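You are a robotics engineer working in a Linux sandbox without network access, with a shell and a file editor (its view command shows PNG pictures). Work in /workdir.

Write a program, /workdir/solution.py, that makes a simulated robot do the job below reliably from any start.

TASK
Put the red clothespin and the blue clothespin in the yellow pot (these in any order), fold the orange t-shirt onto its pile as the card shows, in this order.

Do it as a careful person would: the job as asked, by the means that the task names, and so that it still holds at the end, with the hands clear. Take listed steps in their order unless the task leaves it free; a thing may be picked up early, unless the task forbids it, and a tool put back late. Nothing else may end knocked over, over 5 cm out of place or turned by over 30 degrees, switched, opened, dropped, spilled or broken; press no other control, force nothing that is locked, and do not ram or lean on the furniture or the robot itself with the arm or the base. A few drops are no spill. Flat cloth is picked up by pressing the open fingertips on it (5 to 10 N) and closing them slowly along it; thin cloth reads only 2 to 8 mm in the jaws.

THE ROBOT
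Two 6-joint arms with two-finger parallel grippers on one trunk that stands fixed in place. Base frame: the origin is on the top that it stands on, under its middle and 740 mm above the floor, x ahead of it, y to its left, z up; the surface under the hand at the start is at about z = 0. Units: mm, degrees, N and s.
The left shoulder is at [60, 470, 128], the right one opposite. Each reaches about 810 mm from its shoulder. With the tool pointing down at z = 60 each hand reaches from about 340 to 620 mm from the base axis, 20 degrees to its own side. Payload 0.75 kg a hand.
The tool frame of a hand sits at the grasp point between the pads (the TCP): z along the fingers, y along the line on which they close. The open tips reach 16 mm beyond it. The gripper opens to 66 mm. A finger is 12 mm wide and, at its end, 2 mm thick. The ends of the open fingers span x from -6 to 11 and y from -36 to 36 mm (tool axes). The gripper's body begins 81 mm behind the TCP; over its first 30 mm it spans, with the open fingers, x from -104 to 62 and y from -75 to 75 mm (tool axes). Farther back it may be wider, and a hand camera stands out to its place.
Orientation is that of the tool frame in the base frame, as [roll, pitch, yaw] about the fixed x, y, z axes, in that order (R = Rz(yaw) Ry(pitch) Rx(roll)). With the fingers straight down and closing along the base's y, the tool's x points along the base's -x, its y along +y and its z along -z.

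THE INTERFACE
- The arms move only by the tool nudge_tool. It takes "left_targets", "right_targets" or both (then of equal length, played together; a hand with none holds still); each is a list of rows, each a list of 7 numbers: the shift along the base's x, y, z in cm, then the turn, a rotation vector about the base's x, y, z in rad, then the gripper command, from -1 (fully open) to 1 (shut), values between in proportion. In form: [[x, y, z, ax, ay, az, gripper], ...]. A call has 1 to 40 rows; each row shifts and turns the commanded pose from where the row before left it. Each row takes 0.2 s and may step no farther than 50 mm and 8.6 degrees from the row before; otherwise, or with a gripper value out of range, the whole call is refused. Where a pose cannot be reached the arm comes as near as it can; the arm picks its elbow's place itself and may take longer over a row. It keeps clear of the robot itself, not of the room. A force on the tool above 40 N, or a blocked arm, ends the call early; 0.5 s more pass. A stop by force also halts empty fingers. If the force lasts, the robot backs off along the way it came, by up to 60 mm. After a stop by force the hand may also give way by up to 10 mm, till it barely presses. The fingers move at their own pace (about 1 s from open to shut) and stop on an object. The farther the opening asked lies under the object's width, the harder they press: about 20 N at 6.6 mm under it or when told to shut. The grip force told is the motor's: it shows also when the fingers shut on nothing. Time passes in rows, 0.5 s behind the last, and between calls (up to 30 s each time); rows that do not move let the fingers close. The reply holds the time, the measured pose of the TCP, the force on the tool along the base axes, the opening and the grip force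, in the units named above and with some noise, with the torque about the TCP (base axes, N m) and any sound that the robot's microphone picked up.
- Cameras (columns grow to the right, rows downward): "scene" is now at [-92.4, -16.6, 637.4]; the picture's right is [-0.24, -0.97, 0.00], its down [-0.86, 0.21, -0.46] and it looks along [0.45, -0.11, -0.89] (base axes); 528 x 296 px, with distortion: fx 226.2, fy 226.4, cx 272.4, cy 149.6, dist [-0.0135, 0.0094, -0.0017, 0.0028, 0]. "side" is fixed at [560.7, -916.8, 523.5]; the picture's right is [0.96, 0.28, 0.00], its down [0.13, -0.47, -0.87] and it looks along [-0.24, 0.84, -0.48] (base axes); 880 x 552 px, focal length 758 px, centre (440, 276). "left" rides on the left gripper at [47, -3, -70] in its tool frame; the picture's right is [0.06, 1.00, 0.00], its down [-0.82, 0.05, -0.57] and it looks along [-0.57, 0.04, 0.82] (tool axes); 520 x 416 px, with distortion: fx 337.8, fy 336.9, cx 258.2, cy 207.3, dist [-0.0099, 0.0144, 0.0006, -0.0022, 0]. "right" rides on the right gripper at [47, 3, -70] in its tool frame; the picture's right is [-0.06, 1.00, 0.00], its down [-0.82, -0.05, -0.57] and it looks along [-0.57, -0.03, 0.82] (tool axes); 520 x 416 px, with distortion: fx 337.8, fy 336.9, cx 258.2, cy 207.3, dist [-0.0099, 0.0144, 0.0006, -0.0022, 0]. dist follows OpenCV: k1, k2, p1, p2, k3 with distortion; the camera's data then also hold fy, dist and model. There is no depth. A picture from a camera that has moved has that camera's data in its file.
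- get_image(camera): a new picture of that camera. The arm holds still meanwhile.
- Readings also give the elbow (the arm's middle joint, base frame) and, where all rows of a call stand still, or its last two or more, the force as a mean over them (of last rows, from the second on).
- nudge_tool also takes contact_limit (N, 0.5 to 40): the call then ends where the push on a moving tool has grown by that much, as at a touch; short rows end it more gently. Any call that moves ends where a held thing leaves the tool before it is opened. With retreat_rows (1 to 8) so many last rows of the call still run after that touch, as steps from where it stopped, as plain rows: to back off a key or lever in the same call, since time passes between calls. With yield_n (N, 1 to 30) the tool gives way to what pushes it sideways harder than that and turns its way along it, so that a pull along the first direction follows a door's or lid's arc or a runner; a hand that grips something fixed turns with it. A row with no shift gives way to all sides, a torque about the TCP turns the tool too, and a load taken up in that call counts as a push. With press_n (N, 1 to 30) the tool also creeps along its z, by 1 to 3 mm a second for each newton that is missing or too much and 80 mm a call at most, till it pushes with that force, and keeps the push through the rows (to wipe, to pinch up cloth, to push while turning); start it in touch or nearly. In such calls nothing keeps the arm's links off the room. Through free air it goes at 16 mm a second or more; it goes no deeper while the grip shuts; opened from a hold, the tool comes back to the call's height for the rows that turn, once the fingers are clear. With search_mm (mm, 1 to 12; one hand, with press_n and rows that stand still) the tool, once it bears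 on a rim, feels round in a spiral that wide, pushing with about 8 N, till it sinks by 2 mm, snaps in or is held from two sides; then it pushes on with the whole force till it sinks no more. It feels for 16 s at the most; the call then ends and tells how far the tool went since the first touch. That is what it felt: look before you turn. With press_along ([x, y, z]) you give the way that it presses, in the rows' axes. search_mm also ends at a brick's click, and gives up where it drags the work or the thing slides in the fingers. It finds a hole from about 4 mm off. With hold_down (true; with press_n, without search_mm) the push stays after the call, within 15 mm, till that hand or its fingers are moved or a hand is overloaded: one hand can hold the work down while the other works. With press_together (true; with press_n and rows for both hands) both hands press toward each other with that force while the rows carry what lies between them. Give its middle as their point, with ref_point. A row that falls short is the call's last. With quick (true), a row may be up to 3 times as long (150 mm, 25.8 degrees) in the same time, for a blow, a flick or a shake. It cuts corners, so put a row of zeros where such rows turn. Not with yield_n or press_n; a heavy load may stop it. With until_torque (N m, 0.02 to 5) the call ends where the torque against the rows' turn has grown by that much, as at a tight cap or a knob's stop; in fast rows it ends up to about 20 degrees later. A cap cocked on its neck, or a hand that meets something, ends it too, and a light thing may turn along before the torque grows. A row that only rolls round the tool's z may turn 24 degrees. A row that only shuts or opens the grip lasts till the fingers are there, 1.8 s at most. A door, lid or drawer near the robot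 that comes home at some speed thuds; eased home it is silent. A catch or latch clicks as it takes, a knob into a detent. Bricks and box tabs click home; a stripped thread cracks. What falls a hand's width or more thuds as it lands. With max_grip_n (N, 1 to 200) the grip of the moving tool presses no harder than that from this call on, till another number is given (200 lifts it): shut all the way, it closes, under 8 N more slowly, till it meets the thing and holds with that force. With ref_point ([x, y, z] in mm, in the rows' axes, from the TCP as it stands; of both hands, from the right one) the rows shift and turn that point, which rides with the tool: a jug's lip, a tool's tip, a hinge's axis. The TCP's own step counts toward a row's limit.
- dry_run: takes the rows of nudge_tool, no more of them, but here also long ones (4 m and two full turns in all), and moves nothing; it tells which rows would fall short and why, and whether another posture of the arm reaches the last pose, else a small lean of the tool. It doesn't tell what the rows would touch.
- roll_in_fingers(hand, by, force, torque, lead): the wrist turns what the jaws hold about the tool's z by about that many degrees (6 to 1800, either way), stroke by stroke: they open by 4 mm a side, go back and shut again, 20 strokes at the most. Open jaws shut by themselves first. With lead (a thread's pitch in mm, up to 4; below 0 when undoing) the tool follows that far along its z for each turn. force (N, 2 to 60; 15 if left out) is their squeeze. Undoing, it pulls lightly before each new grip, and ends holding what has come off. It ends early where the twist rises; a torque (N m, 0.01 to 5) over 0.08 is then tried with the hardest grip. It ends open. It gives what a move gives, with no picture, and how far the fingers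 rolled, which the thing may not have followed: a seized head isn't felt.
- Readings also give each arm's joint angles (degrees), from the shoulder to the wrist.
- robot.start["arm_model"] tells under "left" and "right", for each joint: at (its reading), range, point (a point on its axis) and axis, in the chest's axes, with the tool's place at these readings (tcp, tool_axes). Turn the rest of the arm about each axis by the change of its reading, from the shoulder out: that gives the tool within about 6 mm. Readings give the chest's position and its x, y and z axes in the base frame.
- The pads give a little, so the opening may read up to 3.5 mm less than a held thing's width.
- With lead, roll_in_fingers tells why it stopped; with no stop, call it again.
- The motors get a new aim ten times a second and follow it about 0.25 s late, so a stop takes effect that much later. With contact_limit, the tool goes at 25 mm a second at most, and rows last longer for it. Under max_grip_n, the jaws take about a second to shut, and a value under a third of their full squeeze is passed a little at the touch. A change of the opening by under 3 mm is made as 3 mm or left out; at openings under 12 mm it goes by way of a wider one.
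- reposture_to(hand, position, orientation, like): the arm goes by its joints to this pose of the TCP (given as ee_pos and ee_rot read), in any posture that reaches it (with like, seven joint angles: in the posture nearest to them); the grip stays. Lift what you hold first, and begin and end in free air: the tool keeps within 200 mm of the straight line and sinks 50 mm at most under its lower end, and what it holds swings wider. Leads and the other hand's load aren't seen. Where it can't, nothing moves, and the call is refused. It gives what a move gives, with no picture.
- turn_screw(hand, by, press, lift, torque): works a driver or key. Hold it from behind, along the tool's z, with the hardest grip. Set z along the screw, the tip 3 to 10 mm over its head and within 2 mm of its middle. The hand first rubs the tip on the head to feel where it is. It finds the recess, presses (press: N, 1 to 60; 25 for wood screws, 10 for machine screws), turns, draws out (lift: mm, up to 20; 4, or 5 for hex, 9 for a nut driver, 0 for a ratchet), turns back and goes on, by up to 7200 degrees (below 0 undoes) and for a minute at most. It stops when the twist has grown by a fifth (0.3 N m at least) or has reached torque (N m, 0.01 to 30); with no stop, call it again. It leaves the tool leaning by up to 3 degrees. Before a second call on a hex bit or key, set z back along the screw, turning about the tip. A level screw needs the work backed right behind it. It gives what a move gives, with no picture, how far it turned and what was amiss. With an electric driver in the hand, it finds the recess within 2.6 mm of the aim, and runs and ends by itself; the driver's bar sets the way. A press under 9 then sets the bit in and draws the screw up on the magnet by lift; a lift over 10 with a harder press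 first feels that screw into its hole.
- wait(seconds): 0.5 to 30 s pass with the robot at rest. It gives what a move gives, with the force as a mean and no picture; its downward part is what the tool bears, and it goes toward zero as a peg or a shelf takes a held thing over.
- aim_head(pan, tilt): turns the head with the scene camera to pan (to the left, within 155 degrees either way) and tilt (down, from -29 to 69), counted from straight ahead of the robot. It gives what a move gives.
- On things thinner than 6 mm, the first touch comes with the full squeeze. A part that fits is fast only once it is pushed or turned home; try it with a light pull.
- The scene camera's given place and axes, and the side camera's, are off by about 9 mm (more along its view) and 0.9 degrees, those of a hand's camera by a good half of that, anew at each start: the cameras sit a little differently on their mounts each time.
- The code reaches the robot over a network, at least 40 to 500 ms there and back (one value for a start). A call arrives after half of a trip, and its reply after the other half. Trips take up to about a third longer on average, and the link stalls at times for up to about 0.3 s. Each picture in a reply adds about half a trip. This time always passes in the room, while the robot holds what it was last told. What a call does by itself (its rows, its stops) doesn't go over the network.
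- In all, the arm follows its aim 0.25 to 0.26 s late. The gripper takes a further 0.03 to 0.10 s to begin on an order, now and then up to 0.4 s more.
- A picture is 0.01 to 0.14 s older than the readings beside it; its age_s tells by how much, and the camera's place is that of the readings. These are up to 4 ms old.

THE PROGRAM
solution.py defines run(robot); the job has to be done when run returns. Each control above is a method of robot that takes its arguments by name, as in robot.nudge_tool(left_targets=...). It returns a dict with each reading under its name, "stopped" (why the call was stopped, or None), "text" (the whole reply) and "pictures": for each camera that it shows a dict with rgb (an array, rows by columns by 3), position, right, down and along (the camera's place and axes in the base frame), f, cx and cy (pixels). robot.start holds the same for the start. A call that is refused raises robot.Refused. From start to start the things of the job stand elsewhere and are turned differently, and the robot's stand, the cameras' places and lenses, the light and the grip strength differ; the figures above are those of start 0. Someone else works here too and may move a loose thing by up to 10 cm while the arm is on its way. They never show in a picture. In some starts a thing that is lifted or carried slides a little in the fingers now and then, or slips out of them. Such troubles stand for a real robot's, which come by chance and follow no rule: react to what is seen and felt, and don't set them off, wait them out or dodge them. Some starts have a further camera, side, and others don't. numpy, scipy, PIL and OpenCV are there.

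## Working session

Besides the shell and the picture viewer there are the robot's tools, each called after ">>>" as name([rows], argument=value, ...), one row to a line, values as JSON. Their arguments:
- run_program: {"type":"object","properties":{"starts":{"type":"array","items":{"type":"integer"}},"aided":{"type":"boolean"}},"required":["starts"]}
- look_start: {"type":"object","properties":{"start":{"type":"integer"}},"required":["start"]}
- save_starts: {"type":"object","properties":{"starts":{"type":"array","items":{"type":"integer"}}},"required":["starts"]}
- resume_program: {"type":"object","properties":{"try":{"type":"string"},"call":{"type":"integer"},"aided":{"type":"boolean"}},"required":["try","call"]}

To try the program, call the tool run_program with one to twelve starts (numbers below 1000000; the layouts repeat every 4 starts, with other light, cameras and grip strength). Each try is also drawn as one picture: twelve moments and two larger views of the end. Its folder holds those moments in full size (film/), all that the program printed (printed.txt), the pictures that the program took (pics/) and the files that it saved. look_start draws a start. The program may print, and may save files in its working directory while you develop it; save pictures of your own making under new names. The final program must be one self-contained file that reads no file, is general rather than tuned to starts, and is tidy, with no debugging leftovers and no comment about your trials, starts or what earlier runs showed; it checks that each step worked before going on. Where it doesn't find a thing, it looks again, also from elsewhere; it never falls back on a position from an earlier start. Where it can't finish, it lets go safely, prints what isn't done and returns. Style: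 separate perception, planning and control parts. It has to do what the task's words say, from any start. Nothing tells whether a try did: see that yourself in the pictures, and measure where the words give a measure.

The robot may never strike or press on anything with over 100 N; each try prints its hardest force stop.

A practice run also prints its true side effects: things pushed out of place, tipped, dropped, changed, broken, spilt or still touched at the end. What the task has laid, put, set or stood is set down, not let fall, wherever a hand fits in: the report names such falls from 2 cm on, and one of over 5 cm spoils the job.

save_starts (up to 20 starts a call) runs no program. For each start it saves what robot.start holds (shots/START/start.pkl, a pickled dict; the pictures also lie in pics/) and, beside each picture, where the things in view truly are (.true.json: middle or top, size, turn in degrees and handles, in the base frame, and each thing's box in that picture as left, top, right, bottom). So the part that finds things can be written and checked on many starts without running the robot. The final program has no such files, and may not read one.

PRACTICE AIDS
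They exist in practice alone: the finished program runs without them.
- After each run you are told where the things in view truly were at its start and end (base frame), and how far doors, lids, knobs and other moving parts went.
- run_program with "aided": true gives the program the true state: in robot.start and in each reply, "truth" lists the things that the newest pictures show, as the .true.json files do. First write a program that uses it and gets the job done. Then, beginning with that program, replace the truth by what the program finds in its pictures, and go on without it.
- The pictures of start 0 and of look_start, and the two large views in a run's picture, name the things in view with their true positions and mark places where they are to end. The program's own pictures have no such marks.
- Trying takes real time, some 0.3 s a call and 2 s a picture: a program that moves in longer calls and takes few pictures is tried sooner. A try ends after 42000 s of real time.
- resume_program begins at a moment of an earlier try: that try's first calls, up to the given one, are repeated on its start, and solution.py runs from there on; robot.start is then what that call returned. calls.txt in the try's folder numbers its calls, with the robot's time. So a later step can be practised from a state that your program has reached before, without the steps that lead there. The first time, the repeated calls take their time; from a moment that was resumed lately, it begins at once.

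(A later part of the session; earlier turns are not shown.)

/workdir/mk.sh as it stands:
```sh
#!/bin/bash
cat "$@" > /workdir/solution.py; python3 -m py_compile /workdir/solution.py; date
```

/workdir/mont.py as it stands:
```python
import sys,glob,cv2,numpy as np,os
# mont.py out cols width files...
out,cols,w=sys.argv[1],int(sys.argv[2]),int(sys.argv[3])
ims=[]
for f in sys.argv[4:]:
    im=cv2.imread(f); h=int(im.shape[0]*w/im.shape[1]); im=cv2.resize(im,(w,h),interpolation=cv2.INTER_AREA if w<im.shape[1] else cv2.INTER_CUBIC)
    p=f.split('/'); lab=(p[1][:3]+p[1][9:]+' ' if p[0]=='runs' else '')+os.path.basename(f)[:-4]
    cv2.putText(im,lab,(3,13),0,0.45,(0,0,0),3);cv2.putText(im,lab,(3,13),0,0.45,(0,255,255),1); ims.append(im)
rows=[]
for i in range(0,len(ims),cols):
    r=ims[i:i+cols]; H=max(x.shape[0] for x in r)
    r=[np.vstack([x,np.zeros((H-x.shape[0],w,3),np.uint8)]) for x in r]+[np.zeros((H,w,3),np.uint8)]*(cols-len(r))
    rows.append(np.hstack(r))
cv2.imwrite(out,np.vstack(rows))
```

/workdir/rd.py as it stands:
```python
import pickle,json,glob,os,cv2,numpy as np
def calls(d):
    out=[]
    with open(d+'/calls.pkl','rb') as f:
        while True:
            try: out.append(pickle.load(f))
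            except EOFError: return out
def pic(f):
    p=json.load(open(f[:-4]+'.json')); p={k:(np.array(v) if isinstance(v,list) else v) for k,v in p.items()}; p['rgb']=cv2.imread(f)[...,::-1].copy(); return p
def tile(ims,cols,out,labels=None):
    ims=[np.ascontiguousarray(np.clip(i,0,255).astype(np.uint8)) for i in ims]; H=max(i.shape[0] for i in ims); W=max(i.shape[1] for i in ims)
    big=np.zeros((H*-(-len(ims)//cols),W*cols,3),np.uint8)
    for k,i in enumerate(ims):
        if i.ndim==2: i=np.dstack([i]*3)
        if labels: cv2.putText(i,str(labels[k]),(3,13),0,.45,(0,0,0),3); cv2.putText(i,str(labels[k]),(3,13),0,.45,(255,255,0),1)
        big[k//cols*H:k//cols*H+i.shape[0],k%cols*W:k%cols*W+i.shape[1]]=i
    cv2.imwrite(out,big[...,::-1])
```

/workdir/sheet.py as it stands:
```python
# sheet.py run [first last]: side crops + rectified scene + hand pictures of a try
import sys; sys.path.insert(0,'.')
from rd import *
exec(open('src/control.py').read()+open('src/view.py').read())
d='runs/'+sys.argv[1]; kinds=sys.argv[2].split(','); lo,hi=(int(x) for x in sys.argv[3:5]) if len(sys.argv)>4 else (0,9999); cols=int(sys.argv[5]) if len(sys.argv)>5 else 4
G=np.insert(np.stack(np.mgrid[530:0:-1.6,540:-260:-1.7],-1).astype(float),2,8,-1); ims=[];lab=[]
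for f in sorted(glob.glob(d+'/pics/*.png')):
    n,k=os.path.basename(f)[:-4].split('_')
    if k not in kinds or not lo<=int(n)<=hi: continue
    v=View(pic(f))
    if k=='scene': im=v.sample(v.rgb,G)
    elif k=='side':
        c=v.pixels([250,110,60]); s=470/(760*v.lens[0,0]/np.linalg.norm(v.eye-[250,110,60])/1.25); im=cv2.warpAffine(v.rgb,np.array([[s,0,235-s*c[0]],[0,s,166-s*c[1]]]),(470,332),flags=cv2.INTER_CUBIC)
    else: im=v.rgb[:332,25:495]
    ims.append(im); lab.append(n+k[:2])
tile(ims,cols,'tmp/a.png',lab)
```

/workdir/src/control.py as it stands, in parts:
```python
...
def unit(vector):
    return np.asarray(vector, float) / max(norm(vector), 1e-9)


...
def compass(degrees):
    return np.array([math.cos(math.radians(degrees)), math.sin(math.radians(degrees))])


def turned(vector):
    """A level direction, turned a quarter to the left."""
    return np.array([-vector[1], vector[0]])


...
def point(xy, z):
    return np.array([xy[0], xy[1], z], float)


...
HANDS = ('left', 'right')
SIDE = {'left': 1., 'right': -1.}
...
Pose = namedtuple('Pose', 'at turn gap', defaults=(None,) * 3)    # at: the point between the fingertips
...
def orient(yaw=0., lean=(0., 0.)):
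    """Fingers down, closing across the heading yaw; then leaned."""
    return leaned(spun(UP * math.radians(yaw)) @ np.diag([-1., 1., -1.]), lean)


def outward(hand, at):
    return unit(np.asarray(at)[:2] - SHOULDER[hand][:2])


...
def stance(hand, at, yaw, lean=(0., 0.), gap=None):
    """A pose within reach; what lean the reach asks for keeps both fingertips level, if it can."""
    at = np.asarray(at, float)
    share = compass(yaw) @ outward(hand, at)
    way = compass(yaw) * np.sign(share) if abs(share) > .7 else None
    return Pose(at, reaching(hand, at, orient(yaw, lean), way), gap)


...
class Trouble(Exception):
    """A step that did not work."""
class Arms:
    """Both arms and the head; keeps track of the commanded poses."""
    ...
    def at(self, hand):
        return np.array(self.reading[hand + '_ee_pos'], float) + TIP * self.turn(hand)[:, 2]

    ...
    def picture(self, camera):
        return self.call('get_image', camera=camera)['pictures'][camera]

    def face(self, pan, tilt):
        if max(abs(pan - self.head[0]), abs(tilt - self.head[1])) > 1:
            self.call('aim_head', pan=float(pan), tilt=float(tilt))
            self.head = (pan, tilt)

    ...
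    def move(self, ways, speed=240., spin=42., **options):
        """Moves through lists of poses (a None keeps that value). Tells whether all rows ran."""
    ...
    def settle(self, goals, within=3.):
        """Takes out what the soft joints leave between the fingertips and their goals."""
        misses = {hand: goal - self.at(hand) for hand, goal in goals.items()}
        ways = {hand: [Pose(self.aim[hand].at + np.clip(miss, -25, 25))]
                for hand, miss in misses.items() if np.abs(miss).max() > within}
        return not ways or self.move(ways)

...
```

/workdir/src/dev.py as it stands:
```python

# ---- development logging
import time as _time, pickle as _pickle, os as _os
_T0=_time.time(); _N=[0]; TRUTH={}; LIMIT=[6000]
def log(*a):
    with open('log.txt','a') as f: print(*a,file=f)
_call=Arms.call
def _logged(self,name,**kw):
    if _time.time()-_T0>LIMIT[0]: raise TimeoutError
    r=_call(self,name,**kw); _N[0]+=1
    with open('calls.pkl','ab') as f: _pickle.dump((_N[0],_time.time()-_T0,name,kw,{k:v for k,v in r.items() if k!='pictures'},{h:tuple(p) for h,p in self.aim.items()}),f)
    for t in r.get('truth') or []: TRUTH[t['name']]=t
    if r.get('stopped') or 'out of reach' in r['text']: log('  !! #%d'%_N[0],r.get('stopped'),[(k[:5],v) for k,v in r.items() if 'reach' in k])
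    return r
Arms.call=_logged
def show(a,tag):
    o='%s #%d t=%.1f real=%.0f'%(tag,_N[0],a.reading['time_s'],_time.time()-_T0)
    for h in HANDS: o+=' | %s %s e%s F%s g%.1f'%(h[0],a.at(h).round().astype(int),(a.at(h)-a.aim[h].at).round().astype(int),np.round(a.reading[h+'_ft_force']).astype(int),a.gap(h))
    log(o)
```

```bash
cd /workdir; cat > exp/h10.py <<'E'

def look(a,*cams):
    p=[a.picture(c) for c in cams]
    t=TRUTH['orange t-shirt']; log('   truth',np.array(t['own_corners']+[t['neck']]).astype(int).tolist(),'box',np.array(t['corners'])[:,:2].astype(int).tolist(),t['lies_open'],t['top_z']); return p
def park(h): return Pose(np.array([200,400*SIDE[h],285]),orient(-40*SIDE[h]),66)
def run(robot):
    try: go(robot)
    except TimeoutError: log('timeout')
    except Trouble as e: log('trouble',e)
    except robot.Refused as e: log('refused',e)
def must(ok):
    if not ok: raise Trouble('move')
O=np.array([242.,-187]); VV=unit([-.155,.988]); UU=-turned(VV)
def P(u,v): return O+UU*u+VV*v
NO=np.zeros(2)
def pinch(a,spots,f=7,z0=18):
    must(a.move({h:[stance(h,point(p,z),y,l,g) for z in (110,z0+30,z0)] for h,(p,y,g,l) in spots.items()},spin=60))
    a.settle({h:point(s[0],z0) for h,s in spots.items()}); show(a,'over')
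    a.move({h:[Pose()]*5 for h in spots},press_n=f,press_along=[0,0,-1]); show(a,'pressed')
    for h in spots: a.picture(h)
    a.move({h:[Pose(gap=0)] for h in spots},press_n=f,press_along=[0,0,-1]); show(a,'pinched')
    for h in spots: a.picture(h)
PILE=np.array([318.,414]); AX=compass(-17)
def lay(a,y1,travel,hang,lean1,half=114,short=22):
    h='left'
    def pose(q,z,l=NO): return stance(h,point(q,z),y1,l)
    e=PILE-travel*half; s0=e-travel*35; zt=hang+42-6; top=zt+40
    must(a.move({h:[pose(s0,top),pose(s0,zt)]},speed=200,spin=60)); show(a,'there'); look(a,'side','scene')
    L=2*half-short
    way=[pose(e+travel*L*math.sin(t),60+(zt-60)*math.cos(t),-travel*lean1*math.sin(t)**2) for t in np.radians([0,15,30,45,60,75,90])]
    a.move({h:way[:4]},speed=130); look(a,'side')
    a.move({h:way[4:]},speed=130); show(a,'laid'); look(a,'side',h)
    n=point(travel,0); at=a.aim[h].at
    a.move({h:[Pose(gap=30),Pose(at+[0,0,10]+n*25),pose(at[:2]+travel*25,200),Pose(np.array([150,120,300.]),orient(-70),66)]},spin=60)
    look(a,'scene','side')
    a.move({h:[Pose(point(PILE+[-10,0],290),orient(0),66)]},speed=300,spin=60); look(a,h)
def lift(a,edge,inward,yaw,hang,bite=38,gap=56,scoop=8):
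    h='left'; p=edge+inward*(bite-gap/2)
    pinch(a,{h:(p,yaw,gap,inward*scoop)},z0=34)
    p=a.at(h)[:2]; top=hang+42+35
    must(a.move({h:[stance(h,point(p+inward*hang*(1-math.cos(t))*.8,10+(top-10)*math.sin(t)),yaw) for t in np.radians([25,55,90])]},speed=170)); show(a,'up'); look(a,'side','scene')
    return top
E
cat > exp/e13.py <<'E'
def go(robot):
    a=Arms(robot)
    must(a.move({h:[Pose(a.aim[h].at+point(-outward(h,a.aim[h].at)*90,30)),park(h)] for h in HANDS},spin=60))
    look(a,'scene')
    top=lift(a,np.array([226.,6]),VV,9,222)
    must(a.move({'left':[stance('left',[230,310,top],-50)]},speed=200,spin=60))
    lay(a,-107,AX,222,30)
    a.move({'left':[Pose()]})
E
./mk.sh src/control.py src/view.py src/see.py src/dev.py exp/h10.py exp/e13.py; cat sim/robot.py | head -120; cat loc.py
```

```text
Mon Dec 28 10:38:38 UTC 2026
"""Stand-in for the robot with my own cloth model."""
import sys,os,math,pickle,time
sys.path[:0]=[os.path.dirname(__file__),'/workdir/src']
import numpy as np, cv2
from scipy.spatial.transform import Rotation as Rot
import cloth as C, render as RD
from control import joints,SHOULDER,orient,about,UP,HANDS,compass,point
FZ=np.array([15,10,5,0,-6,-12,-19,-26,-34,-42,-50,-60.]); FP=np.array([(x,s,z) for s in(-1,1) for x in(-4.5,4.5) for z in FZ]+[(0,s*2,z) for s in (-1,1) for z in FZ[3:]])
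LAY=[(520,(298,400,88),(259,-334,101)),(520,(318,414,73),(251,-377,71)),(520,(369,414,82),(251,-357,81)),(470,(334,453,93),(180,-294,83))]
class Hand: pass
class Robot:
    class Refused(Exception): pass
    def __init__(s,seed=0,state='heap',aided=False,out=None,cloth=None,noise=1.):
        s.rng=r=np.random.default_rng(seed); s.t=0; s.out=out; s.n=0; s.aided=aided; s.warn=[]; s.lat=r.uniform(.05,.5); s.film=[]; s.nextf=0; s.noise=noise
        if out: os.makedirs(out,exist_ok=True); os.system(f'rm -f {out}/*')
        s.edge,s.pile,s.pot=LAY[seed%4]; C.PAR[5]=s.edge; C.params(**(cloth or {})); C.KON[:]=0; C.NP[0]=0; C.ACC[:]=0
        s.pan,s.tilt=r.uniform(-30,5),r.uniform(50,65); s.f=r.uniform(190,255); s.light=(r.uniform(-.5,.5),r.uniform(-.5,.5),1)
        s.err={c:(r.normal(0,4*noise if c=='scene' else 2*noise,3),Rot.from_rotvec(r.normal(0,np.radians(.55 if c=='scene' else .3)*noise,3)).as_matrix()) for c in ('scene',)+HANDS}
        s.h={}
        for k,n in enumerate(HANDS):
            h=s.h[n]=Hand(); h.cp=np.array([300.,430*(1-2*k),300]); h.cR=orient(); h.cg=66.; h.p=h.cp.copy(); h.R=h.cR.copy(); h.g=66.; h.pins=[]; h.tips=[]; h.k=k*128; h.floor=0
            h.dp=r.normal(0,2.5*noise,3); h.dR=Rot.from_rotvec(r.normal(0,np.radians(1.8)*noise,3)).as_matrix(); h.layers=0; h.touch=False; h.stop=0
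        C.NBOX[0]=0
        if isinstance(state,str) and state=='heap': s.heap()
        elif isinstance(state,tuple): C.flat(*state)
        else: C.X[:C.N,:3]=state; C.V[:]=0; C.NPREV[:]=0
        C.NBOX[0]=4
        s.setbox(0,(*s.pile[:2],21),about(UP,s.pile[2]),(94,114,21),.7); s.setbox(1,(*s.pot[:2],20),about(UP,s.pot[2]),(55,55,20),.4)
        s.push(); C.X[C.N:]=C.KT; s.still=0; s.advance(.2)
        s.start=s.reply(); s.start['pictures']={c:s.image(c,False) for c in ('scene',)}
    def heap(s):
        r=s.rng; C.PAR[5]=2000; C.flat(600,0,r.uniform(0,360),r.random()<.5); k=r.integers(C.N); C.PI[0]=k; C.PB[0]=(1,0,0,1); C.NP[0]=1; C.P1[0]=C.X[k]
        for i in range(220):
            C.P0[0]=C.P1[0]
            if i<70: C.P1[0,2]+=8
            elif i>100: C.P1[0,2]-=4; C.P1[0,:2]+=1.5*compass(i*9)
            C.J.run(4)
        C.NP[0]=0; C.J.run(150); C.X[:C.N,:2]+=np.array([s.edge-200,r.uniform(-20,60)])-C.X[:C.N,:2].mean(0); C.PAR[5]=s.edge
    def setbox(s,k,c,R,half,mu):
        C.BOX[k,0]=(*c,mu); C.BOX[k,1:4,:3]=R.T; C.BOX[k,4]=(*half,(np.linalg.norm(half)+3)**2)
    def true(s,h): return h.p+h.dp,h.dR@h.R
    def surface(s,xy):
        q=about(UP,-s.pile[2])[:2,:2]@(xy-np.array(s.pile[:2]))
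        return 42. if abs(q[0])<94 and abs(q[1])<114 else (0. if xy[0]<s.edge else -700)
    def tipsw(s,h):
        p,R=s.true(h); return [p+R@[0,k*(h.g/2+1),16] for k in(-1,1)]
    def clearance(s,h):
        out=[]
        for q in s.tipsw(h):
            z=s.surface(q[:2]); t,b=C.hits((q[0],q[1],z+40),(0,0,-1),41); out.append(q[2]-z-(len(t)*C.PAR[0] if not h.pins else 0))
        return out
    def push(s):
        n=0
        for j,h in enumerate(s.h.values()):
            p,R=s.true(h); L=FP.copy(); L[:,1]=np.sign(FP[:,1])*(h.g/2+1+(abs(FP[:,1])>1)*(16-FP[:,2])*.18)
            C.KT[h.k:h.k+len(L),:3]=p+L@R.T; on=np.ones(len(L),bool)
            if h.tips or h.pins: on=FP[:,2]<(-15 if h.pins else 8)
            for k in(-1,1):
                a=p+R@[0,k*(h.g/2+1+76*.18),-60]; b=p+R@[0,k*(h.g/2+1),15]; t,bb=C.hits(a,(b-a)/np.linalg.norm(b-a),np.linalg.norm(b-a))
                if len(t): on&=~((np.sign(FP[:,1])==k)&(FP[:,2]>bb[:,3].min()-60-12))
            C.KON[h.k:h.k+len(L)]=on; s.setbox(2+j,p+R@[-10,0,-121],R,(45,75,40),.3)
            for pins,slide in((h.pins,0),(h.tips,1)):
                for t,b,l,k,z in pins:
                    if n>=C.MAXP: break
                    q=p+R@(l+[0,k*(h.g/2),0])
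                    if slide: q[2]=z
                    C.PI[n]=C.T[t]; C.PB[n]=(*b,.8); C.P0[n,:3]=C.X[C.T[t],:3].T@b if not hasattr(h,'prev') else h.prev.get((t,b[0]),C.X[C.T[t],:3].T@b); C.P1[n,:3]=q; n+=1
                    h.__dict__.setdefault('prev',{})[(t,b[0])]=q
        C.NP[0]=n
    def rays(s,h,zs=(14,9,4,-2,-8,-14)):
        p,R=s.true(h); out=[]; most=0
        for x in(-5,0,5):
            for z in zs:
                t,b=C.hits(p+R@[x,-h.g/2-1.5,z],R[:,1],h.g+3); most=max(most,len(t))
                out+=[(tt,bb[:3].astype(float),np.array([x,bb[3]-h.g/2-1.5,z]),0,0) for tt,bb in zip(t,b)]
        return out,most
    def fingers(s,h,dt):
        if h.cg<h.g-.05 and not h.pins:
            cl=s.clearance(h)
            for k,q,c in zip((-1,1),s.tipsw(h),cl):
                if c<2.5 and h.touch and not any(t[3]==k for t in h.tips):
                    p,R=s.true(h)
                    for x in(-4,4):
                        o=q+R[:,0]*x; z=s.surface(q[:2]); t,b=C.hits((o[0],o[1],z+30),(0,0,-1),31)
                        for tt,bb in zip(t,b):
                            w=C.X[C.T[tt],:3].T@bb[:3]; h.tips.append((tt,bb[:3].astype(float),R.T@(w-p)-[0,k*h.g/2,0],k,w[2]))
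            if h.tips:
                p,R=s.true(h); l=(C.X[:C.N,:3]-p)@R; C.ACC[:,2]=np.where((abs(l[:,1])<h.g/2-4)&(abs(l[:,0])<25)&(l[:,2]>0)&(h.g>15),40000,C.ACC[:,2])
            h.g=max(h.cg,h.g-70*dt)
            if h.g<30:
                pins,n=s.rays(h)
                if (n or h.tips) and h.g<=max(n,2)*C.PAR[0]*1.05+2:
                    p,R=s.true(h); h.pins=pins[::max(1,len(pins)//50)]+[(t,b,R.T@(C.X[C.T[t],:3].T@b-p),0,0) for t,b,*_ in h.tips]; h.tips=[]; h.layers=max(n,2); h.prev={}
        elif h.cg>h.g+.05:
            h.g=min(h.cg,h.g+70*dt); h.pins=[]; h.tips=[]; h.prev={}
    def advance(s,T,press=()):
        dt=.02
        for _ in range(int(round(T/dt))):
            C.ACC[:]=0; busy=False
            for n,h in s.h.items():
                a=1-math.exp(-dt/.15); old=h.p.copy(); g=h.g
                if n in press:
                    c=min(s.clearance(h))
                    if c>0 and h.cg>=h.g-.05: h.cp=h.cp+h.cR[:,2]*16*dt
                h.p=h.p+(h.cp-h.p)*a; h.R=Rot.from_rotvec(Rot.from_matrix(h.cR@h.R.T).as_rotvec()*a).as_matrix()@h.R
                if h.p[2]<110:
                    c=min(s.clearance(h)) if not h.tips else min(q[2]-s.surface(q[:2]) for q in s.tipsw(h))-2*C.PAR[0]
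                    h.touch=c<.8 or bool(h.tips)
                    if c<0: h.p[2]-=c
                    if h.p[2]-h.cp[2]>25: s.warning(n+' presses hard')
                else: h.touch=False
                s.fingers(h,dt); busy|=np.linalg.norm(C.X[:C.N,:3]-h.p,axis=1).min()<130
            s.push(); s.t+=dt
            s.still=0 if busy or np.abs(C.V[:C.N]).max()>15 else s.still+1
            if s.still<15: C.J.run(4)
            else: C.X[C.N:]=C.KT
            if s.out and s.t>=s.nextf and s.film is not None: s.film.append((s.t,C.X[:C.N,:3].copy(),s.things())); s.nextf=s.t+.49
    def warning(s,w):
        if not s.warn or s.warn[-1][1]!=w: s.warn.append((round(s.t,1),w))
    def nudge_tool(s,left_targets=None,right_targets=None,quick=False,press_n=None,contact_limit=None,**kw):
import sys,os,time,importlib.util
os.environ['OMP_NUM_THREADS']=os.environ['OPENBLAS_NUM_THREADS']='1'
sys.path.insert(0,'/workdir/sim')
import robot as RB, cloth as C, numpy as np, cv2
def load(path='/workdir/solution.py'):
    sp=importlib.util.spec_from_file_location('sol',path); m=importlib.util.module_from_spec(sp); sp.loader.exec_module(m); return m
def play(seed,path='/workdir/solution.py',fn='run',**kw):
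    out=f'/workdir/loc/{seed}'; r=RB.Robot(seed,out=out,**kw); os.chdir(out); t=time.time(); m=load(path)
    try: getattr(m,fn)(r)
    finally: os.chdir('/workdir')
    print(seed,'sim %.0f real %.0f'%(r.t,time.time()-t),r.warn[:8]); return r
if __name__=='__main__':
    for s in sys.argv[1:]: play(int(s),aided=True).movie(f'/workdir/tmp/m{s}.png')
```

```bash
cd /workdir; sed -i 's/^from control import/from control_old import/' sim/robot.py; grep -n "control" sim/*.py sheet.py; sed -i "s#src/control.py#src/control_old.py#" sheet.py
```

```text
sim/robot.py:7:from control_old import joints,SHOULDER,orient,about,UP,HANDS,compass,point
sheet.py:4:exec(open('src/control.py').read()+open('src/view.py').read())
```

>>> resume_program(try="015_start9", call=81, aided=true)

```text
start 9: the program ran to its end; ended at 156 s after 26 calls; force stops 0; side effects: none; picture: runs/016_start9/film.png
truly, at the start (base frame, mm): red clothespin middle [408.0, -382.0, 9.0], turned 75.0 degrees; yellow pot top [251.0, -377.0, 4.0], turned 71.0 degrees; blue clothespin middle [385.0, -325.0, 9.0], turned 90.0 degrees; orange t-shirt middle [284.0, -12.0, 34.0], its own corners (two of the hem, then the upper outer ends) [[278.0, -53.0, 1.0], [258.0, -3.0, 2.0], [277.0, 103.0, 1.0], [343.0, -50.0, 1.0]], the middle of its top edge [276.0, 24.0, 44.0], 18% lying open; folded green t-shirt middle [318.0, 414.0, 31.0], turned 73.0 degrees; folded blue t-shirt middle [308.0, 412.0, 10.0], turned 70.0 degrees; pot middle [251.0, -377.0, 20.0], turned 71.0 degrees
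truly, at the end (base frame, mm): red clothespin middle [408.0, -382.0, 9.0], turned 75.0 degrees; yellow pot top [251.0, -377.0, 4.0], turned 71.0 degrees; blue clothespin middle [385.0, -325.0, 9.0], turned 90.0 degrees; orange t-shirt middle [298.0, 417.0, 64.0], its own corners (two of the hem, then the upper outer ends) [[293.0, 464.0, 44.0], [251.0, 391.0, 43.0], [241.0, 438.0, 43.0], [191.0, 475.0, 35.0]], the middle of its top edge [213.0, 477.0, 30.0], 22% lying open; folded green t-shirt middle [318.0, 414.0, 31.0], turned 73.0 degrees; folded blue t-shirt middle [308.0, 412.0, 10.0], turned 70.0 degrees; pot middle [251.0, -377.0, 20.0], turned 71.0 degrees
truly, parts that move: green mailer front wall turns from 90 (shut) to 0 (open) degrees: 0 at the start, 0 to 0 on the way, 0 at the end
```

```bash
cd /workdir; cat runs/016_start9/log.txt; python3 sheet.py 016_start9 scene,side,left,right 0 999 4; sed -n '82,$p' runs/016_start9/calls.txt | tr '\n' ';'
```

```text
   truth [[176, 99, 34], [232, 180, 26], [188, 119, 16], [219, 163, 6], [195, 224, 2]] box [[318, 15], [284, 230], [95, 196], [134, -7]] 0.3 57.0
over #4 t=125.8 real=340 | l [224  15  34] e[ 8  0 12] F[ 2 -1  3] g55.9 | r [ 196 -397  292] e[-4  3  7] F[ 0  2 -3] g65.9
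pressed #5 t=127.4 real=346 | l [224  15  18] e[0 0 0] F[ 1 -1  4] g55.9 | r [ 197 -397  292] e[-3  3  7] F[-1  1 -2] g65.9
pinched #7 t=130.1 real=382 | l [222  13   9] e[0 0 0] F[ 1 -3  8] g3.3 | r [ 197 -397  292] e[-3  3  7] F[ 0  0 -2] g65.9
up #9 t=133.4 real=429 | l [194 185 294] e[ 0 -4 -5] F[ 3 -8  4] g3.3 | r [ 197 -397  292] e[-3  3  7] F[ 0  1 -2] g65.9
   truth [[144, 231, 84], [243, 229, 83], [217, 212, 67], [173, 175, 60], [181, 180, 57]] box [[267, 224], [135, 236], [132, 147], [237, 96]] 0.12 303.0
there #13 t=137.7 real=500 | l [175 458 260] e[0 0 2] F[ 2 -2  4] g3.3 | r [ 197 -397  293] e[-3  3  8] F[ 0  1 -1] g65.9
   truth [[249, 492, 54], [236, 404, 54], [230, 442, 52], [175, 453, 28], [193, 475, 24]] box [[258, 496], [151, 518], [130, 381], [231, 391]] 0.12 271.0
   truth [[294, 463, 43], [251, 391, 43], [239, 438, 47], [191, 475, 14], [215, 475, 20]] box [[364, 444], [216, 500], [156, 391], [313, 330]] 0.17 206.0
laid #18 t=143.7 real=598 | l [406 389  59] e[ 0  1 -1] F[0 0 4] g3.3 | r [ 197 -397  293] e[-3  3  8] F[ 0  0 -1] g65.9
   truth [[294, 464, 43], [251, 391, 43], [241, 438, 44], [190, 474, 39], [213, 478, 32]] box [[421, 431], [199, 486], [169, 386], [399, 351]] 0.21 106.0
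   truth [[293, 464, 44], [251, 391, 43], [241, 438, 43], [191, 475, 35], [213, 477, 30]] box [[424, 421], [199, 486], [167, 388], [399, 350]] 0.22 106.0
   truth [[293, 464, 44], [251, 391, 43], [241, 438, 43], [191, 475, 35], [213, 477, 30]] box [[424, 421], [199, 486], [167, 388], [399, 350]] 0.22 106.0
82 121.8 s nudge_tool;83 122.0 s get_image;84 124.9 s nudge_tool;85 125.8 s nudge_tool;86 127.4 s nudge_tool;87 127.6 s get_image;88 130.1 s nudge_tool;89 130.3 s get_image;90 133.4 s nudge_tool;91 133.6 s get_image;92 133.8 s get_image;93 135.8 s nudge_tool;94 137.7 s nudge_tool;95 137.8 s get_image;96 138.1 s get_image;97 141.0 s nudge_tool;98 141.2 s get_image;99 143.7 s nudge_tool;100 143.9 s get_image;101 144.1 s get_image;102 152.4 s nudge_tool;103 152.6 s get_image;104 152.8 s get_image;105 154.8 s nudge_tool;106 154.9 s get_image;107 155.9 s nudge_tool;
```

View /workdir/tmp/a.png

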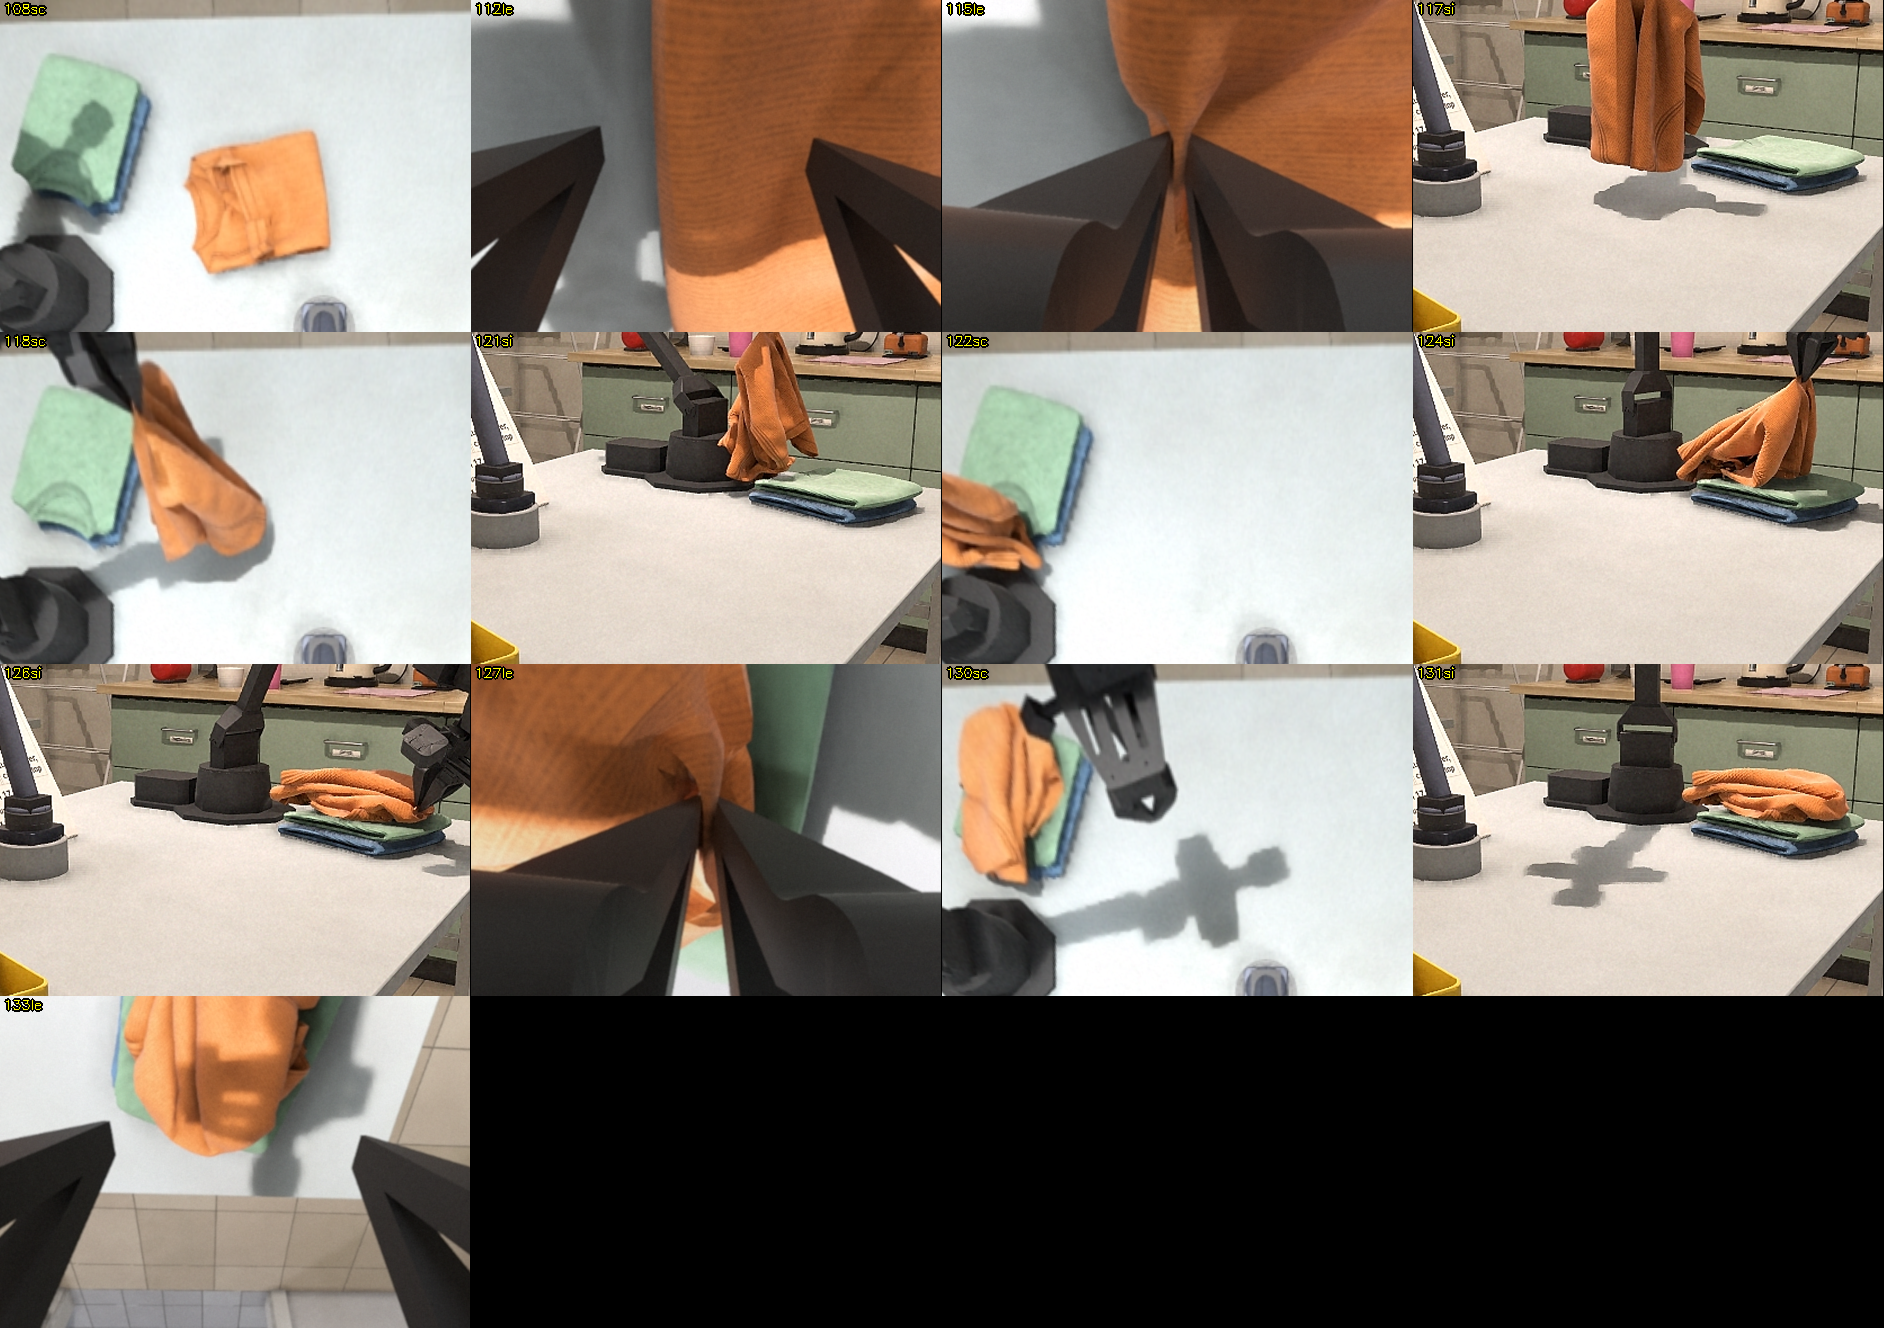

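```bash
cd /workdir
cat > exp/e14.py <<'E'
def piles(a):
    a.picture('scene'); o=[(TRUTH[n]['centre'],TRUTH[n]['yaw'],TRUTH[n]['tilt']) for n in ('folded green t-shirt','folded blue t-shirt')]; log('   pile',o); return np.array(o[1][0][:2]),o[1][1]-90
def shove(a,middle,yaw,goal,lean,z=9):
    h='left'; d=unit(goal-middle); n=compass(yaw+90); n=n*np.sign(n@d); back=d*95/(d@n); y=yaw-90
    s=middle-back-n*30
    must(a.move({h:[stance(h,point(s,zz),y,n*lean,66) for zz in (130,z+15)]},spin=60)); a.settle({h:point(s,z)}); show(a,'behind')
    e=a.aim[h].at-a.at(h); e[:2]=0
    a.move({h:[stance(h,point(q,z)+e,y,n*lean) for q in (middle-back+n*3,(middle+goal)/2-back)]},speed=100); show(a,'half'); look(a,'side',h)
    a.move({h:[stance(h,point(goal-back,z)+e,y,n*lean)]},speed=100); show(a,'pushed'); look(a,'side',h)
    a.move({h:[stance(h,point(goal-back-n*25,z+8),y,n*lean),stance(h,point(goal-back-n*40,170),y,n*lean)]})
def go(robot):
    a=Arms(robot); a.face(0,60)
    must(a.move({h:[Pose(point(a.at(h)[:2]-outward(h,a.at(h))*60,max(200,a.at(h)[2]))),park(h)] for h in HANDS},spin=60))
    must(a.move({'left':[stance('left',[150,200,300],-70)]},spin=60))
    home,yaw=piles(a)
    goal=np.array([290.,max(200,max(c[1] for c in TRUTH['orange t-shirt']['corners'])+150)])
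    shove(a,home,yaw,goal,20)
    must(a.move({'left':[park('left')]},spin=60))
    m,y=piles(a)
    shove(a,m,y,home,25)
    must(a.move({'left':[stance('left',[150,200,300],-70)]},spin=60))
    piles(a)
E
./mk.sh src/control.py src/view.py src/see.py src/dev.py exp/h10.py exp/e14.py; sed -i 's/p=\[a.picture(c) for c in cams\]/p=[a.picture(c) for c in cams if c!="side" or "side" in a.robot.start["pictures"] or SIDECAM]/; 1s/^/SIDECAM=False/' exp/h10.py; ./mk.sh src/control.py src/view.py src/see.py src/dev.py exp/h10.py exp/e14.py; for i in 0 1 2 3 4 5 6 7 8 9 10 11; do echo -n "$i:"; ls shots/$i/pics | grep -c side.png; done
```

```text
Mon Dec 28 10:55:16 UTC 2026
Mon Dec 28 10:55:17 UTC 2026
0:1
1:1
2:1
3:1
4:1
5:1
6:1
7:1
8:1
9:1
10:1
11:1
```

>>> run_program(starts=[0,1,2,3], aided=true)

```text
start 0: the program ran to its end; ended at 28 s after 26 calls; force stops 0; side effects: none; picture: runs/017_start0/film.png
truly, at the start (base frame, mm): red clothespin middle [393.0, -392.0, 9.0], turned 75.0 degrees; yellow pot top [259.0, -334.0, 4.0], turned 101.0 degrees; blue clothespin middle [389.0, -339.0, 9.0], turned 91.0 degrees; orange t-shirt middle [283.0, -14.0, 33.0], its own corners (two of the hem, then the upper outer ends) [[362.0, -7.0, 1.0], [290.0, -19.0, 1.0], [232.0, 85.0, 1.0], [337.0, -90.0, 1.0]], the middle of its top edge [197.0, 9.0, 5.0], 20% lying open; pot middle [259.0, -334.0, 20.0], turned 101.0 degrees; folding card middle [-160.0, 5.0, 133.0], turned 91.0 degrees
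truly, at the end (base frame, mm): red clothespin middle [393.0, -392.0, 9.0], turned 75.0 degrees; yellow pot top [259.0, -334.0, 4.0], turned 101.0 degrees; blue clothespin middle [389.0, -339.0, 9.0], turned 91.0 degrees; orange t-shirt middle [282.0, -12.0, 30.0], its own corners (two of the hem, then the upper outer ends) [[362.0, -8.0, 1.0], [291.0, -18.0, 1.0], [232.0, 85.0, 1.0], [337.0, -90.0, 1.0]], the middle of its top edge [197.0, 9.0, 5.0], 21% lying open; pot middle [259.0, -334.0, 20.0], turned 101.0 degrees; folded green t-shirt middle [300.0, 399.0, 31.0], turned 85.0 degrees; folded blue t-shirt middle [291.0, 406.0, 10.0], turned 85.0 degrees; folding card middle [-160.0, 5.0, 133.0], turned 91.0 degrees

start 1: the program ran to its end; ended at 26 s after 26 calls; force stops 0; side effects: none; picture: runs/017_start1/film.png
truly, at the start (base frame, mm): red clothespin middle [408.0, -382.0, 9.0], turned 75.0 degrees; yellow pot top [251.0, -377.0, 4.0], turned 71.0 degrees; blue clothespin middle [385.0, -325.0, 9.0], turned 90.0 degrees; orange t-shirt middle [284.0, -12.0, 34.0], its own corners (two of the hem, then the upper outer ends) [[278.0, -53.0, 1.0], [258.0, -3.0, 2.0], [277.0, 103.0, 1.0], [343.0, -50.0, 1.0]], the middle of its top edge [276.0, 24.0, 44.0], 18% lying open; folded green t-shirt middle [318.0, 414.0, 31.0], turned 73.0 degrees; folded blue t-shirt middle [308.0, 412.0, 10.0], turned 70.0 degrees; pot middle [251.0, -377.0, 20.0], turned 71.0 degrees; softener parts tray middle [215.0, 440.0, -182.0], turned 90.0 degrees
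truly, at the end (base frame, mm): red clothespin middle [408.0, -382.0, 9.0], turned 75.0 degrees; yellow pot top [251.0, -377.0, 4.0], turned 71.0 degrees; blue clothespin middle [385.0, -325.0, 9.0], turned 90.0 degrees; orange t-shirt middle [284.0, -12.0, 34.0], its own corners (two of the hem, then the upper outer ends) [[278.0, -53.0, 1.0], [258.0, -3.0, 2.0], [277.0, 103.0, 1.0], [343.0, -50.0, 1.0]], the middle of its top edge [276.0, 24.0, 44.0], 18% lying open; pot middle [251.0, -377.0, 20.0], turned 71.0 degrees; folded green t-shirt middle [334.0, 395.0, 31.0], turned 63.0 degrees; folded blue t-shirt middle [329.0, 398.0, 10.0], turned 63.0 degrees; folding card middle [-159.0, -24.0, 133.0], turned 90.0 degrees
truly, parts that move: green mailer right inner wall turns from 90 (shut) to 0 (open) degrees: 0 at the start, 0 to 0 on the way, 0 at the end; green mailer right front ear turns from 90 (shut) to 0 (open) degrees: -0 at the start, -0 to -0 on the way, -0 at the end; green mailer right wall top turns from 90 (shut) to 0 (open) degrees: 0 at the start, 0 to 0 on the way, 0 at the end; green mailer right outer wall turns from 90 (shut) to 0 (open) degrees: -0 at the start, -0 to -0 on the way, -0 at the end; green mailer front wall turns from 90 (shut) to 0 (open) degrees: 0 at the start, 0 to 0 on the way, 0 at the end; green mailer left front ear turns from 90 (shut) to 0 (open) degrees: -0 at the start, -0 to -0 on the way, -0 at the end; green mailer left outer wall turns from 90 (shut) to 0 (open) degrees: -0 at the start, -0 to -0 on the way, -0 at the end; green mailer left wall top turns from 90 (shut) to 0 (open) degrees: 0 at the start, 0 to 0 on the way, 0 at the end

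start 2: the program ran to its end; ended at 28 s after 26 calls; force stops 0; side effects: none; picture: runs/017_start2/film.png
truly, at the start (base frame, mm): red clothespin middle [404.0, -373.0, 9.0], turned 99.0 degrees; yellow pot top [251.0, -357.0, 4.0], turned 81.0 degrees; blue clothespin middle [386.0, -312.0, 9.0], turned 82.0 degrees; orange t-shirt middle [287.0, 14.0, 33.0], its own corners (two of the hem, then the upper outer ends) [[208.0, 7.0, 1.0], [280.0, 19.0, 1.0], [338.0, -85.0, 1.0], [233.0, 90.0, 1.0]], the middle of its top edge [373.0, -9.0, 5.0], 20% lying open; pot middle [251.0, -357.0, 20.0], turned 81.0 degrees; filter tube middle [310.0, 72.0, -162.0], turned 90.0 degrees; blue handle middle [287.0, -80.0, -170.0], turned 90.0 degrees; blue index cap middle [315.0, -22.0, -180.0], turned 90.0 degrees; red handle middle [287.0, -160.0, -170.0], turned 90.0 degrees; trim tray middle [215.0, -120.0, -183.0], turned 90.0 degrees; blue tank lid middle [257.0, 152.0, -174.0], turned 90.0 degrees; red index cap middle [315.0, -218.0, -180.0], turned 90.0 degrees; detergent parts tray middle [215.0, 160.0, -183.0], turned 90.0 degrees; blue tank middle [250.0, 238.0, -156.0], turned 90.0 degrees; inlet cap middle [300.0, -375.0, -175.0], turned 90.0 degrees; inlet cap middle [300.0, -313.0, -175.0], turned 90.0 degrees
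truly, at the end (base frame, mm): red clothespin middle [404.0, -373.0, 9.0], turned 99.0 degrees; yellow pot top [251.0, -357.0, 4.0], turned 81.0 degrees; blue clothespin middle [386.0, -312.0, 9.0], turned 82.0 degrees; orange t-shirt middle [293.0, 35.0, 27.0], its own corners (two of the hem, then the upper outer ends) [[204.0, 19.0, 2.0], [280.0, 19.0, 2.0], [340.0, -83.0, 1.0], [236.0, 95.0, 1.0]], the middle of its top edge [374.0, -8.0, 5.0], 21% lying open; pot middle [251.0, -357.0, 20.0], turned 81.0 degrees; folding card middle [-160.0, 28.0, 133.0], turned 91.0 degrees; folded green t-shirt middle [359.0, 418.0, 31.0], turned 79.0 degrees; folded blue t-shirt middle [353.0, 428.0, 10.0], turned 78.0 degrees

start 3: the program ran to its end; ended at 33 s after 26 calls; force stops 0; side effects: none; picture: runs/017_start3/film.png
truly, at the start (base frame, mm): red clothespin middle [345.0, -358.0, 9.0], turned 103.0 degrees; yellow pot top [180.0, -294.0, 4.0], turned 83.0 degrees; blue clothespin middle [332.0, -272.0, 9.0], turned 76.0 degrees; orange t-shirt middle [236.0, 62.0, 34.0], its own corners (two of the hem, then the upper outer ends) [[242.0, 103.0, 1.0], [262.0, 53.0, 2.0], [243.0, -53.0, 1.0], [177.0, 99.0, 1.0]], the middle of its top edge [244.0, 26.0, 44.0], 18% lying open; pot middle [180.0, -294.0, 20.0], turned 83.0 degrees
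truly, at the end (base frame, mm): red clothespin middle [345.0, -358.0, 9.0], turned 103.0 degrees; yellow pot top [180.0, -294.0, 4.0], turned 83.0 degrees; blue clothespin middle [332.0, -272.0, 9.0], turned 76.0 degrees; orange t-shirt middle [236.0, 63.0, 33.0], its own corners (two of the hem, then the upper outer ends) [[242.0, 103.0, 1.0], [262.0, 53.0, 2.0], [243.0, -53.0, 1.0], [177.0, 99.0, 1.0]], the middle of its top edge [244.0, 26.0, 45.0], 19% lying open; pot middle [180.0, -294.0, 20.0], turned 83.0 degrees; folded green t-shirt middle [309.0, 444.0, 31.0], turned 97.0 degrees; folded blue t-shirt middle [297.0, 443.0, 10.0], turned 95.0 degrees; folding card middle [-196.0, 42.0, 133.0], turned 97.0 degrees
truly, parts that move: green mailer right front ear turns from 90 (shut) to 0 (open) degrees: -0 at the start, -0 to -0 on the way, -0 at the end; green mailer right inner wall turns from 90 (shut) to 0 (open) degrees: 0 at the start, 0 to 0 on the way, 0 at the end; green mailer right wall top turns from 90 (shut) to 0 (open) degrees: 0 at the start, 0 to 0 on the way, 0 at the end; green mailer right outer wall turns from 90 (shut) to 0 (open) degrees: -0 at the start, -0 to -0 on the way, -0 at the end; green mailer front wall turns from 90 (shut) to 0 (open) degrees: 0 at the start, 0 to 0 on the way, 0 at the end; green mailer left front ear turns from 90 (shut) to 0 (open) degrees: -0 at the start, -0 to -0 on the way, -0 at the end; green mailer left outer wall turns from 90 (shut) to 0 (open) degrees: -0 at the start, -0 to -0 on the way, -0 at the end; green mailer left wall top turns from 90 (shut) to 0 (open) degrees: 0 at the start, 0 to 0 on the way, 0 at the end
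```

```bash
cd /workdir; for i in 0 1 2 3; do grep -v truth runs/017_start$i/log.txt | cut -c1-130; echo; done; ls runs/017_start1/pics | grep png | tr '\n' ' '; python3 mont.py tmp/a.png 4 480 $(ls runs/017_start1/pics/*.png | tail -n +5 | head -12)
```

```text
   pile [([298.0, 400.0, 31.0], 88.0, 0), ([288.0, 399.0, 10.0], 85.0, 0)]
behind #6 t=9.8 real=28 | l [290 524  12] e[ 0 -1 13] F[2 1 3] g65.9 | r [ 199 -401  284] e[-1 -1 -1] F[-1  0 -4] g65.9
half #7 t=11.6 real=37 | l [286 424   5] e[-2  2  9] F[ 6  2 -2] g65.9 | r [ 199 -401  284] e[-1 -1 -1] F[ 0  2 -2] g65.9
pushed #10 t=13.4 real=51 | l [282 353   5] e[-7  5  9] F[-6  3  0] g65.9 | r [ 200 -401  285] e[ 0 -1  0] F[-1  2 -2] g65.9
   pile [([290.0, 258.0, 31.0], 87.0, 0), ([281.0, 262.0, 10.0], 87.0, 0)]
behind #17 t=20.6 real=98 | l [275 137   9] e[ 0  1 10] F[ 1 -2  3] g65.9 | r [ 199 -401  285] e[-1 -1  0] F[ 0  0 -2] g65.9
half #18 t=22.6 real=143 | l [276 237   4] e[-4  1  5] F[ 4 -8 -1] g65.9 | r [ 199 -401  285] e[-1 -1  0] F[ 1  1 -1] g65.9
pushed #21 t=24.4 real=170 | l [280 304   6] e[-4  0  7] F[ 4 -7 -2] g65.9 | r [ 199 -401  285] e[-1 -1  0] F[ 1  0 -1] g65.9
   pile [([300.0, 399.0, 31.0], 85.0, 0), ([291.0, 406.0, 10.0], 85.0, 0)]

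   pile [([318.0, 414.0, 31.0], 73.0, 0), ([308.0, 412.0, 10.0], 70.0, 0)]
behind #6 t=8.6 real=24 | l [330 537   9] e[1 0 4] F[2 0 2] g66.0 | r [ 201 -401  288] e[ 1 -1  3] F[2 0 3] g66.0
half #7 t=10.4 real=31 | l [310 434   7] e[0 4 2] F[ 7  3 -2] g66.0 | r [ 201 -401  288] e[ 1 -1  3] F[2 0 1] g66.0
pushed #10 t=12.0 real=42 | l [300 354   7] e[-1  3  2] F[5 0 0] g66.0 | r [ 201 -401  288] e[ 1 -1  3] F[2 0 2] g66.0
   pile [([283.0, 259.0, 31.0], 69.0, 0), ([277.0, 263.0, 10.0], 69.0, 0)]
behind #17 t=19.3 real=71 | l [248 141   7] e[3 1 4] F[ 0 -1  3] g66.0 | r [ 201 -401  288] e[ 1 -1  3] F[1 0 1] g66.0
half #18 t=21.1 real=99 | l [272 242   4] e[-1 -2 -2] F[ 3 -8 -3] g66.0 | r [ 201 -401  288] e[ 1 -1  3] F[1 0 1] g66.0
pushed #21 t=22.7 real=113 | l [287 316   6] e[-2 -2  0] F[ 4 -7 -2] g66.0 | r [ 201 -401  288] e[ 1 -1  3] F[1 1 1] g66.0
   pile [([334.0, 395.0, 31.0], 63.0, 0), ([329.0, 398.0, 10.0], 63.0, 0)]

   pile [([369.0, 414.0, 31.0], 82.0, 0), ([359.0, 417.0, 10.0], 79.0, 0)]
behind #6 t=9.7 real=25 | l [403 538  11] e[-3  3 12] F[1 0 3] g66.0 | r [ 201 -400  284] e[ 1  0 -1] F[ 0  1 -2] g66.0
half #7 t=11.7 real=35 | l [360 428   4] e[-3  2  7] F[ 8  2 -3] g66.0 | r [ 201 -400  284] e[ 1  0 -1] F[1 1 0] g66.0
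pushed #10 t=13.6 real=49 | l [326 349   5] e[-2  3  7] F[ 8  0 -3] g66.0 | r [ 201 -400  284] e[ 1  0 -1] F[ 1  0 -1] g66.0
   pile [([320.0, 253.0, 31.0], 81.0, 0), ([314.0, 262.0, 10.0], 80.0, 0)]
behind #17 t=20.8 real=92 | l [283 141  10] e[ 0  2 11] F[1 0 3] g66.0 | r [ 201 -400  285] e[1 0 0] F[1 1 0] g66.0
half #18 t=22.6 real=135 | l [308 247   4] e[-2 -1  6] F[ 4 -7  0] g66.0 | r [ 201 -400  285] e[1 0 0] F[ 1  1 -1] g66.0
pushed #21 t=24.6 real=180 | l [327 324   4] e[-5 -1  6] F[ 5 -6 -3] g66.0 | r [ 201 -400  285] e[1 0 0] F[ 1  0 -1] g66.0
   pile [([359.0, 418.0, 31.0], 79.0, 0), ([353.0, 428.0, 10.0], 78.0, 0)]

   pile [([334.0, 453.0, 31.0], 93.0, 0), ([324.0, 448.0, 10.0], 90.0, 0)]
behind #6 t=10.5 real=30 | l [347 572  11] e[ 1 -2 12] F[2 0 3] g65.9 | r [ 200 -400  287] e[0 0 2] F[1 2 3] g65.9
half #7 t=12.5 real=38 | l [330 474   6] e[1 4 9] F[6 5 0] g65.9 | r [ 200 -400  287] e[0 0 2] F[2 2 3] g65.9
pushed #10 t=14.9 real=52 | l [312 401   6] e[0 3 8] F[6 3 2] g65.9 | r [ 200 -400  286] e[0 0 1] F[2 2 2] g65.9
   pile [([311.0, 307.0, 31.0], 97.0, 0), ([300.0, 305.0, 10.0], 95.0, 0)]
behind #17 t=23.3 real=105 | l [286 179   9] e[-1  1  9] F[ 1 -2  3] g65.9 | r [ 200 -400  286] e[0 0 1] F[2 1 1] g65.9
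half #18 t=25.3 real=148 | l [294 277   5] e[-2 -3  5] F[ 4 -8  0] g65.9 | r [ 200 -400  286] e[0 0 1] F[1 1 1] g65.9
pushed #21 t=27.7 real=177 | l [304 352   8] e[-4  1  8] F[ 4 -5 -2] g65.9 | r [ 200 -400  286] e[0 0 1] F[1 1 1] g65.9
   pile [([309.0, 444.0, 31.0], 97.0, 0), ([297.0, 443.0, 10.0], 95.0, 0)]

000_left.png 000_right.png 000_scene.png 000_side.png 004_scene.png 009_side.png 010_left.png 012_side.png 013_left.png 017_scene.png 022_side.png 023_left.png 025_side.png 026_left.png 030_scene.png 
```

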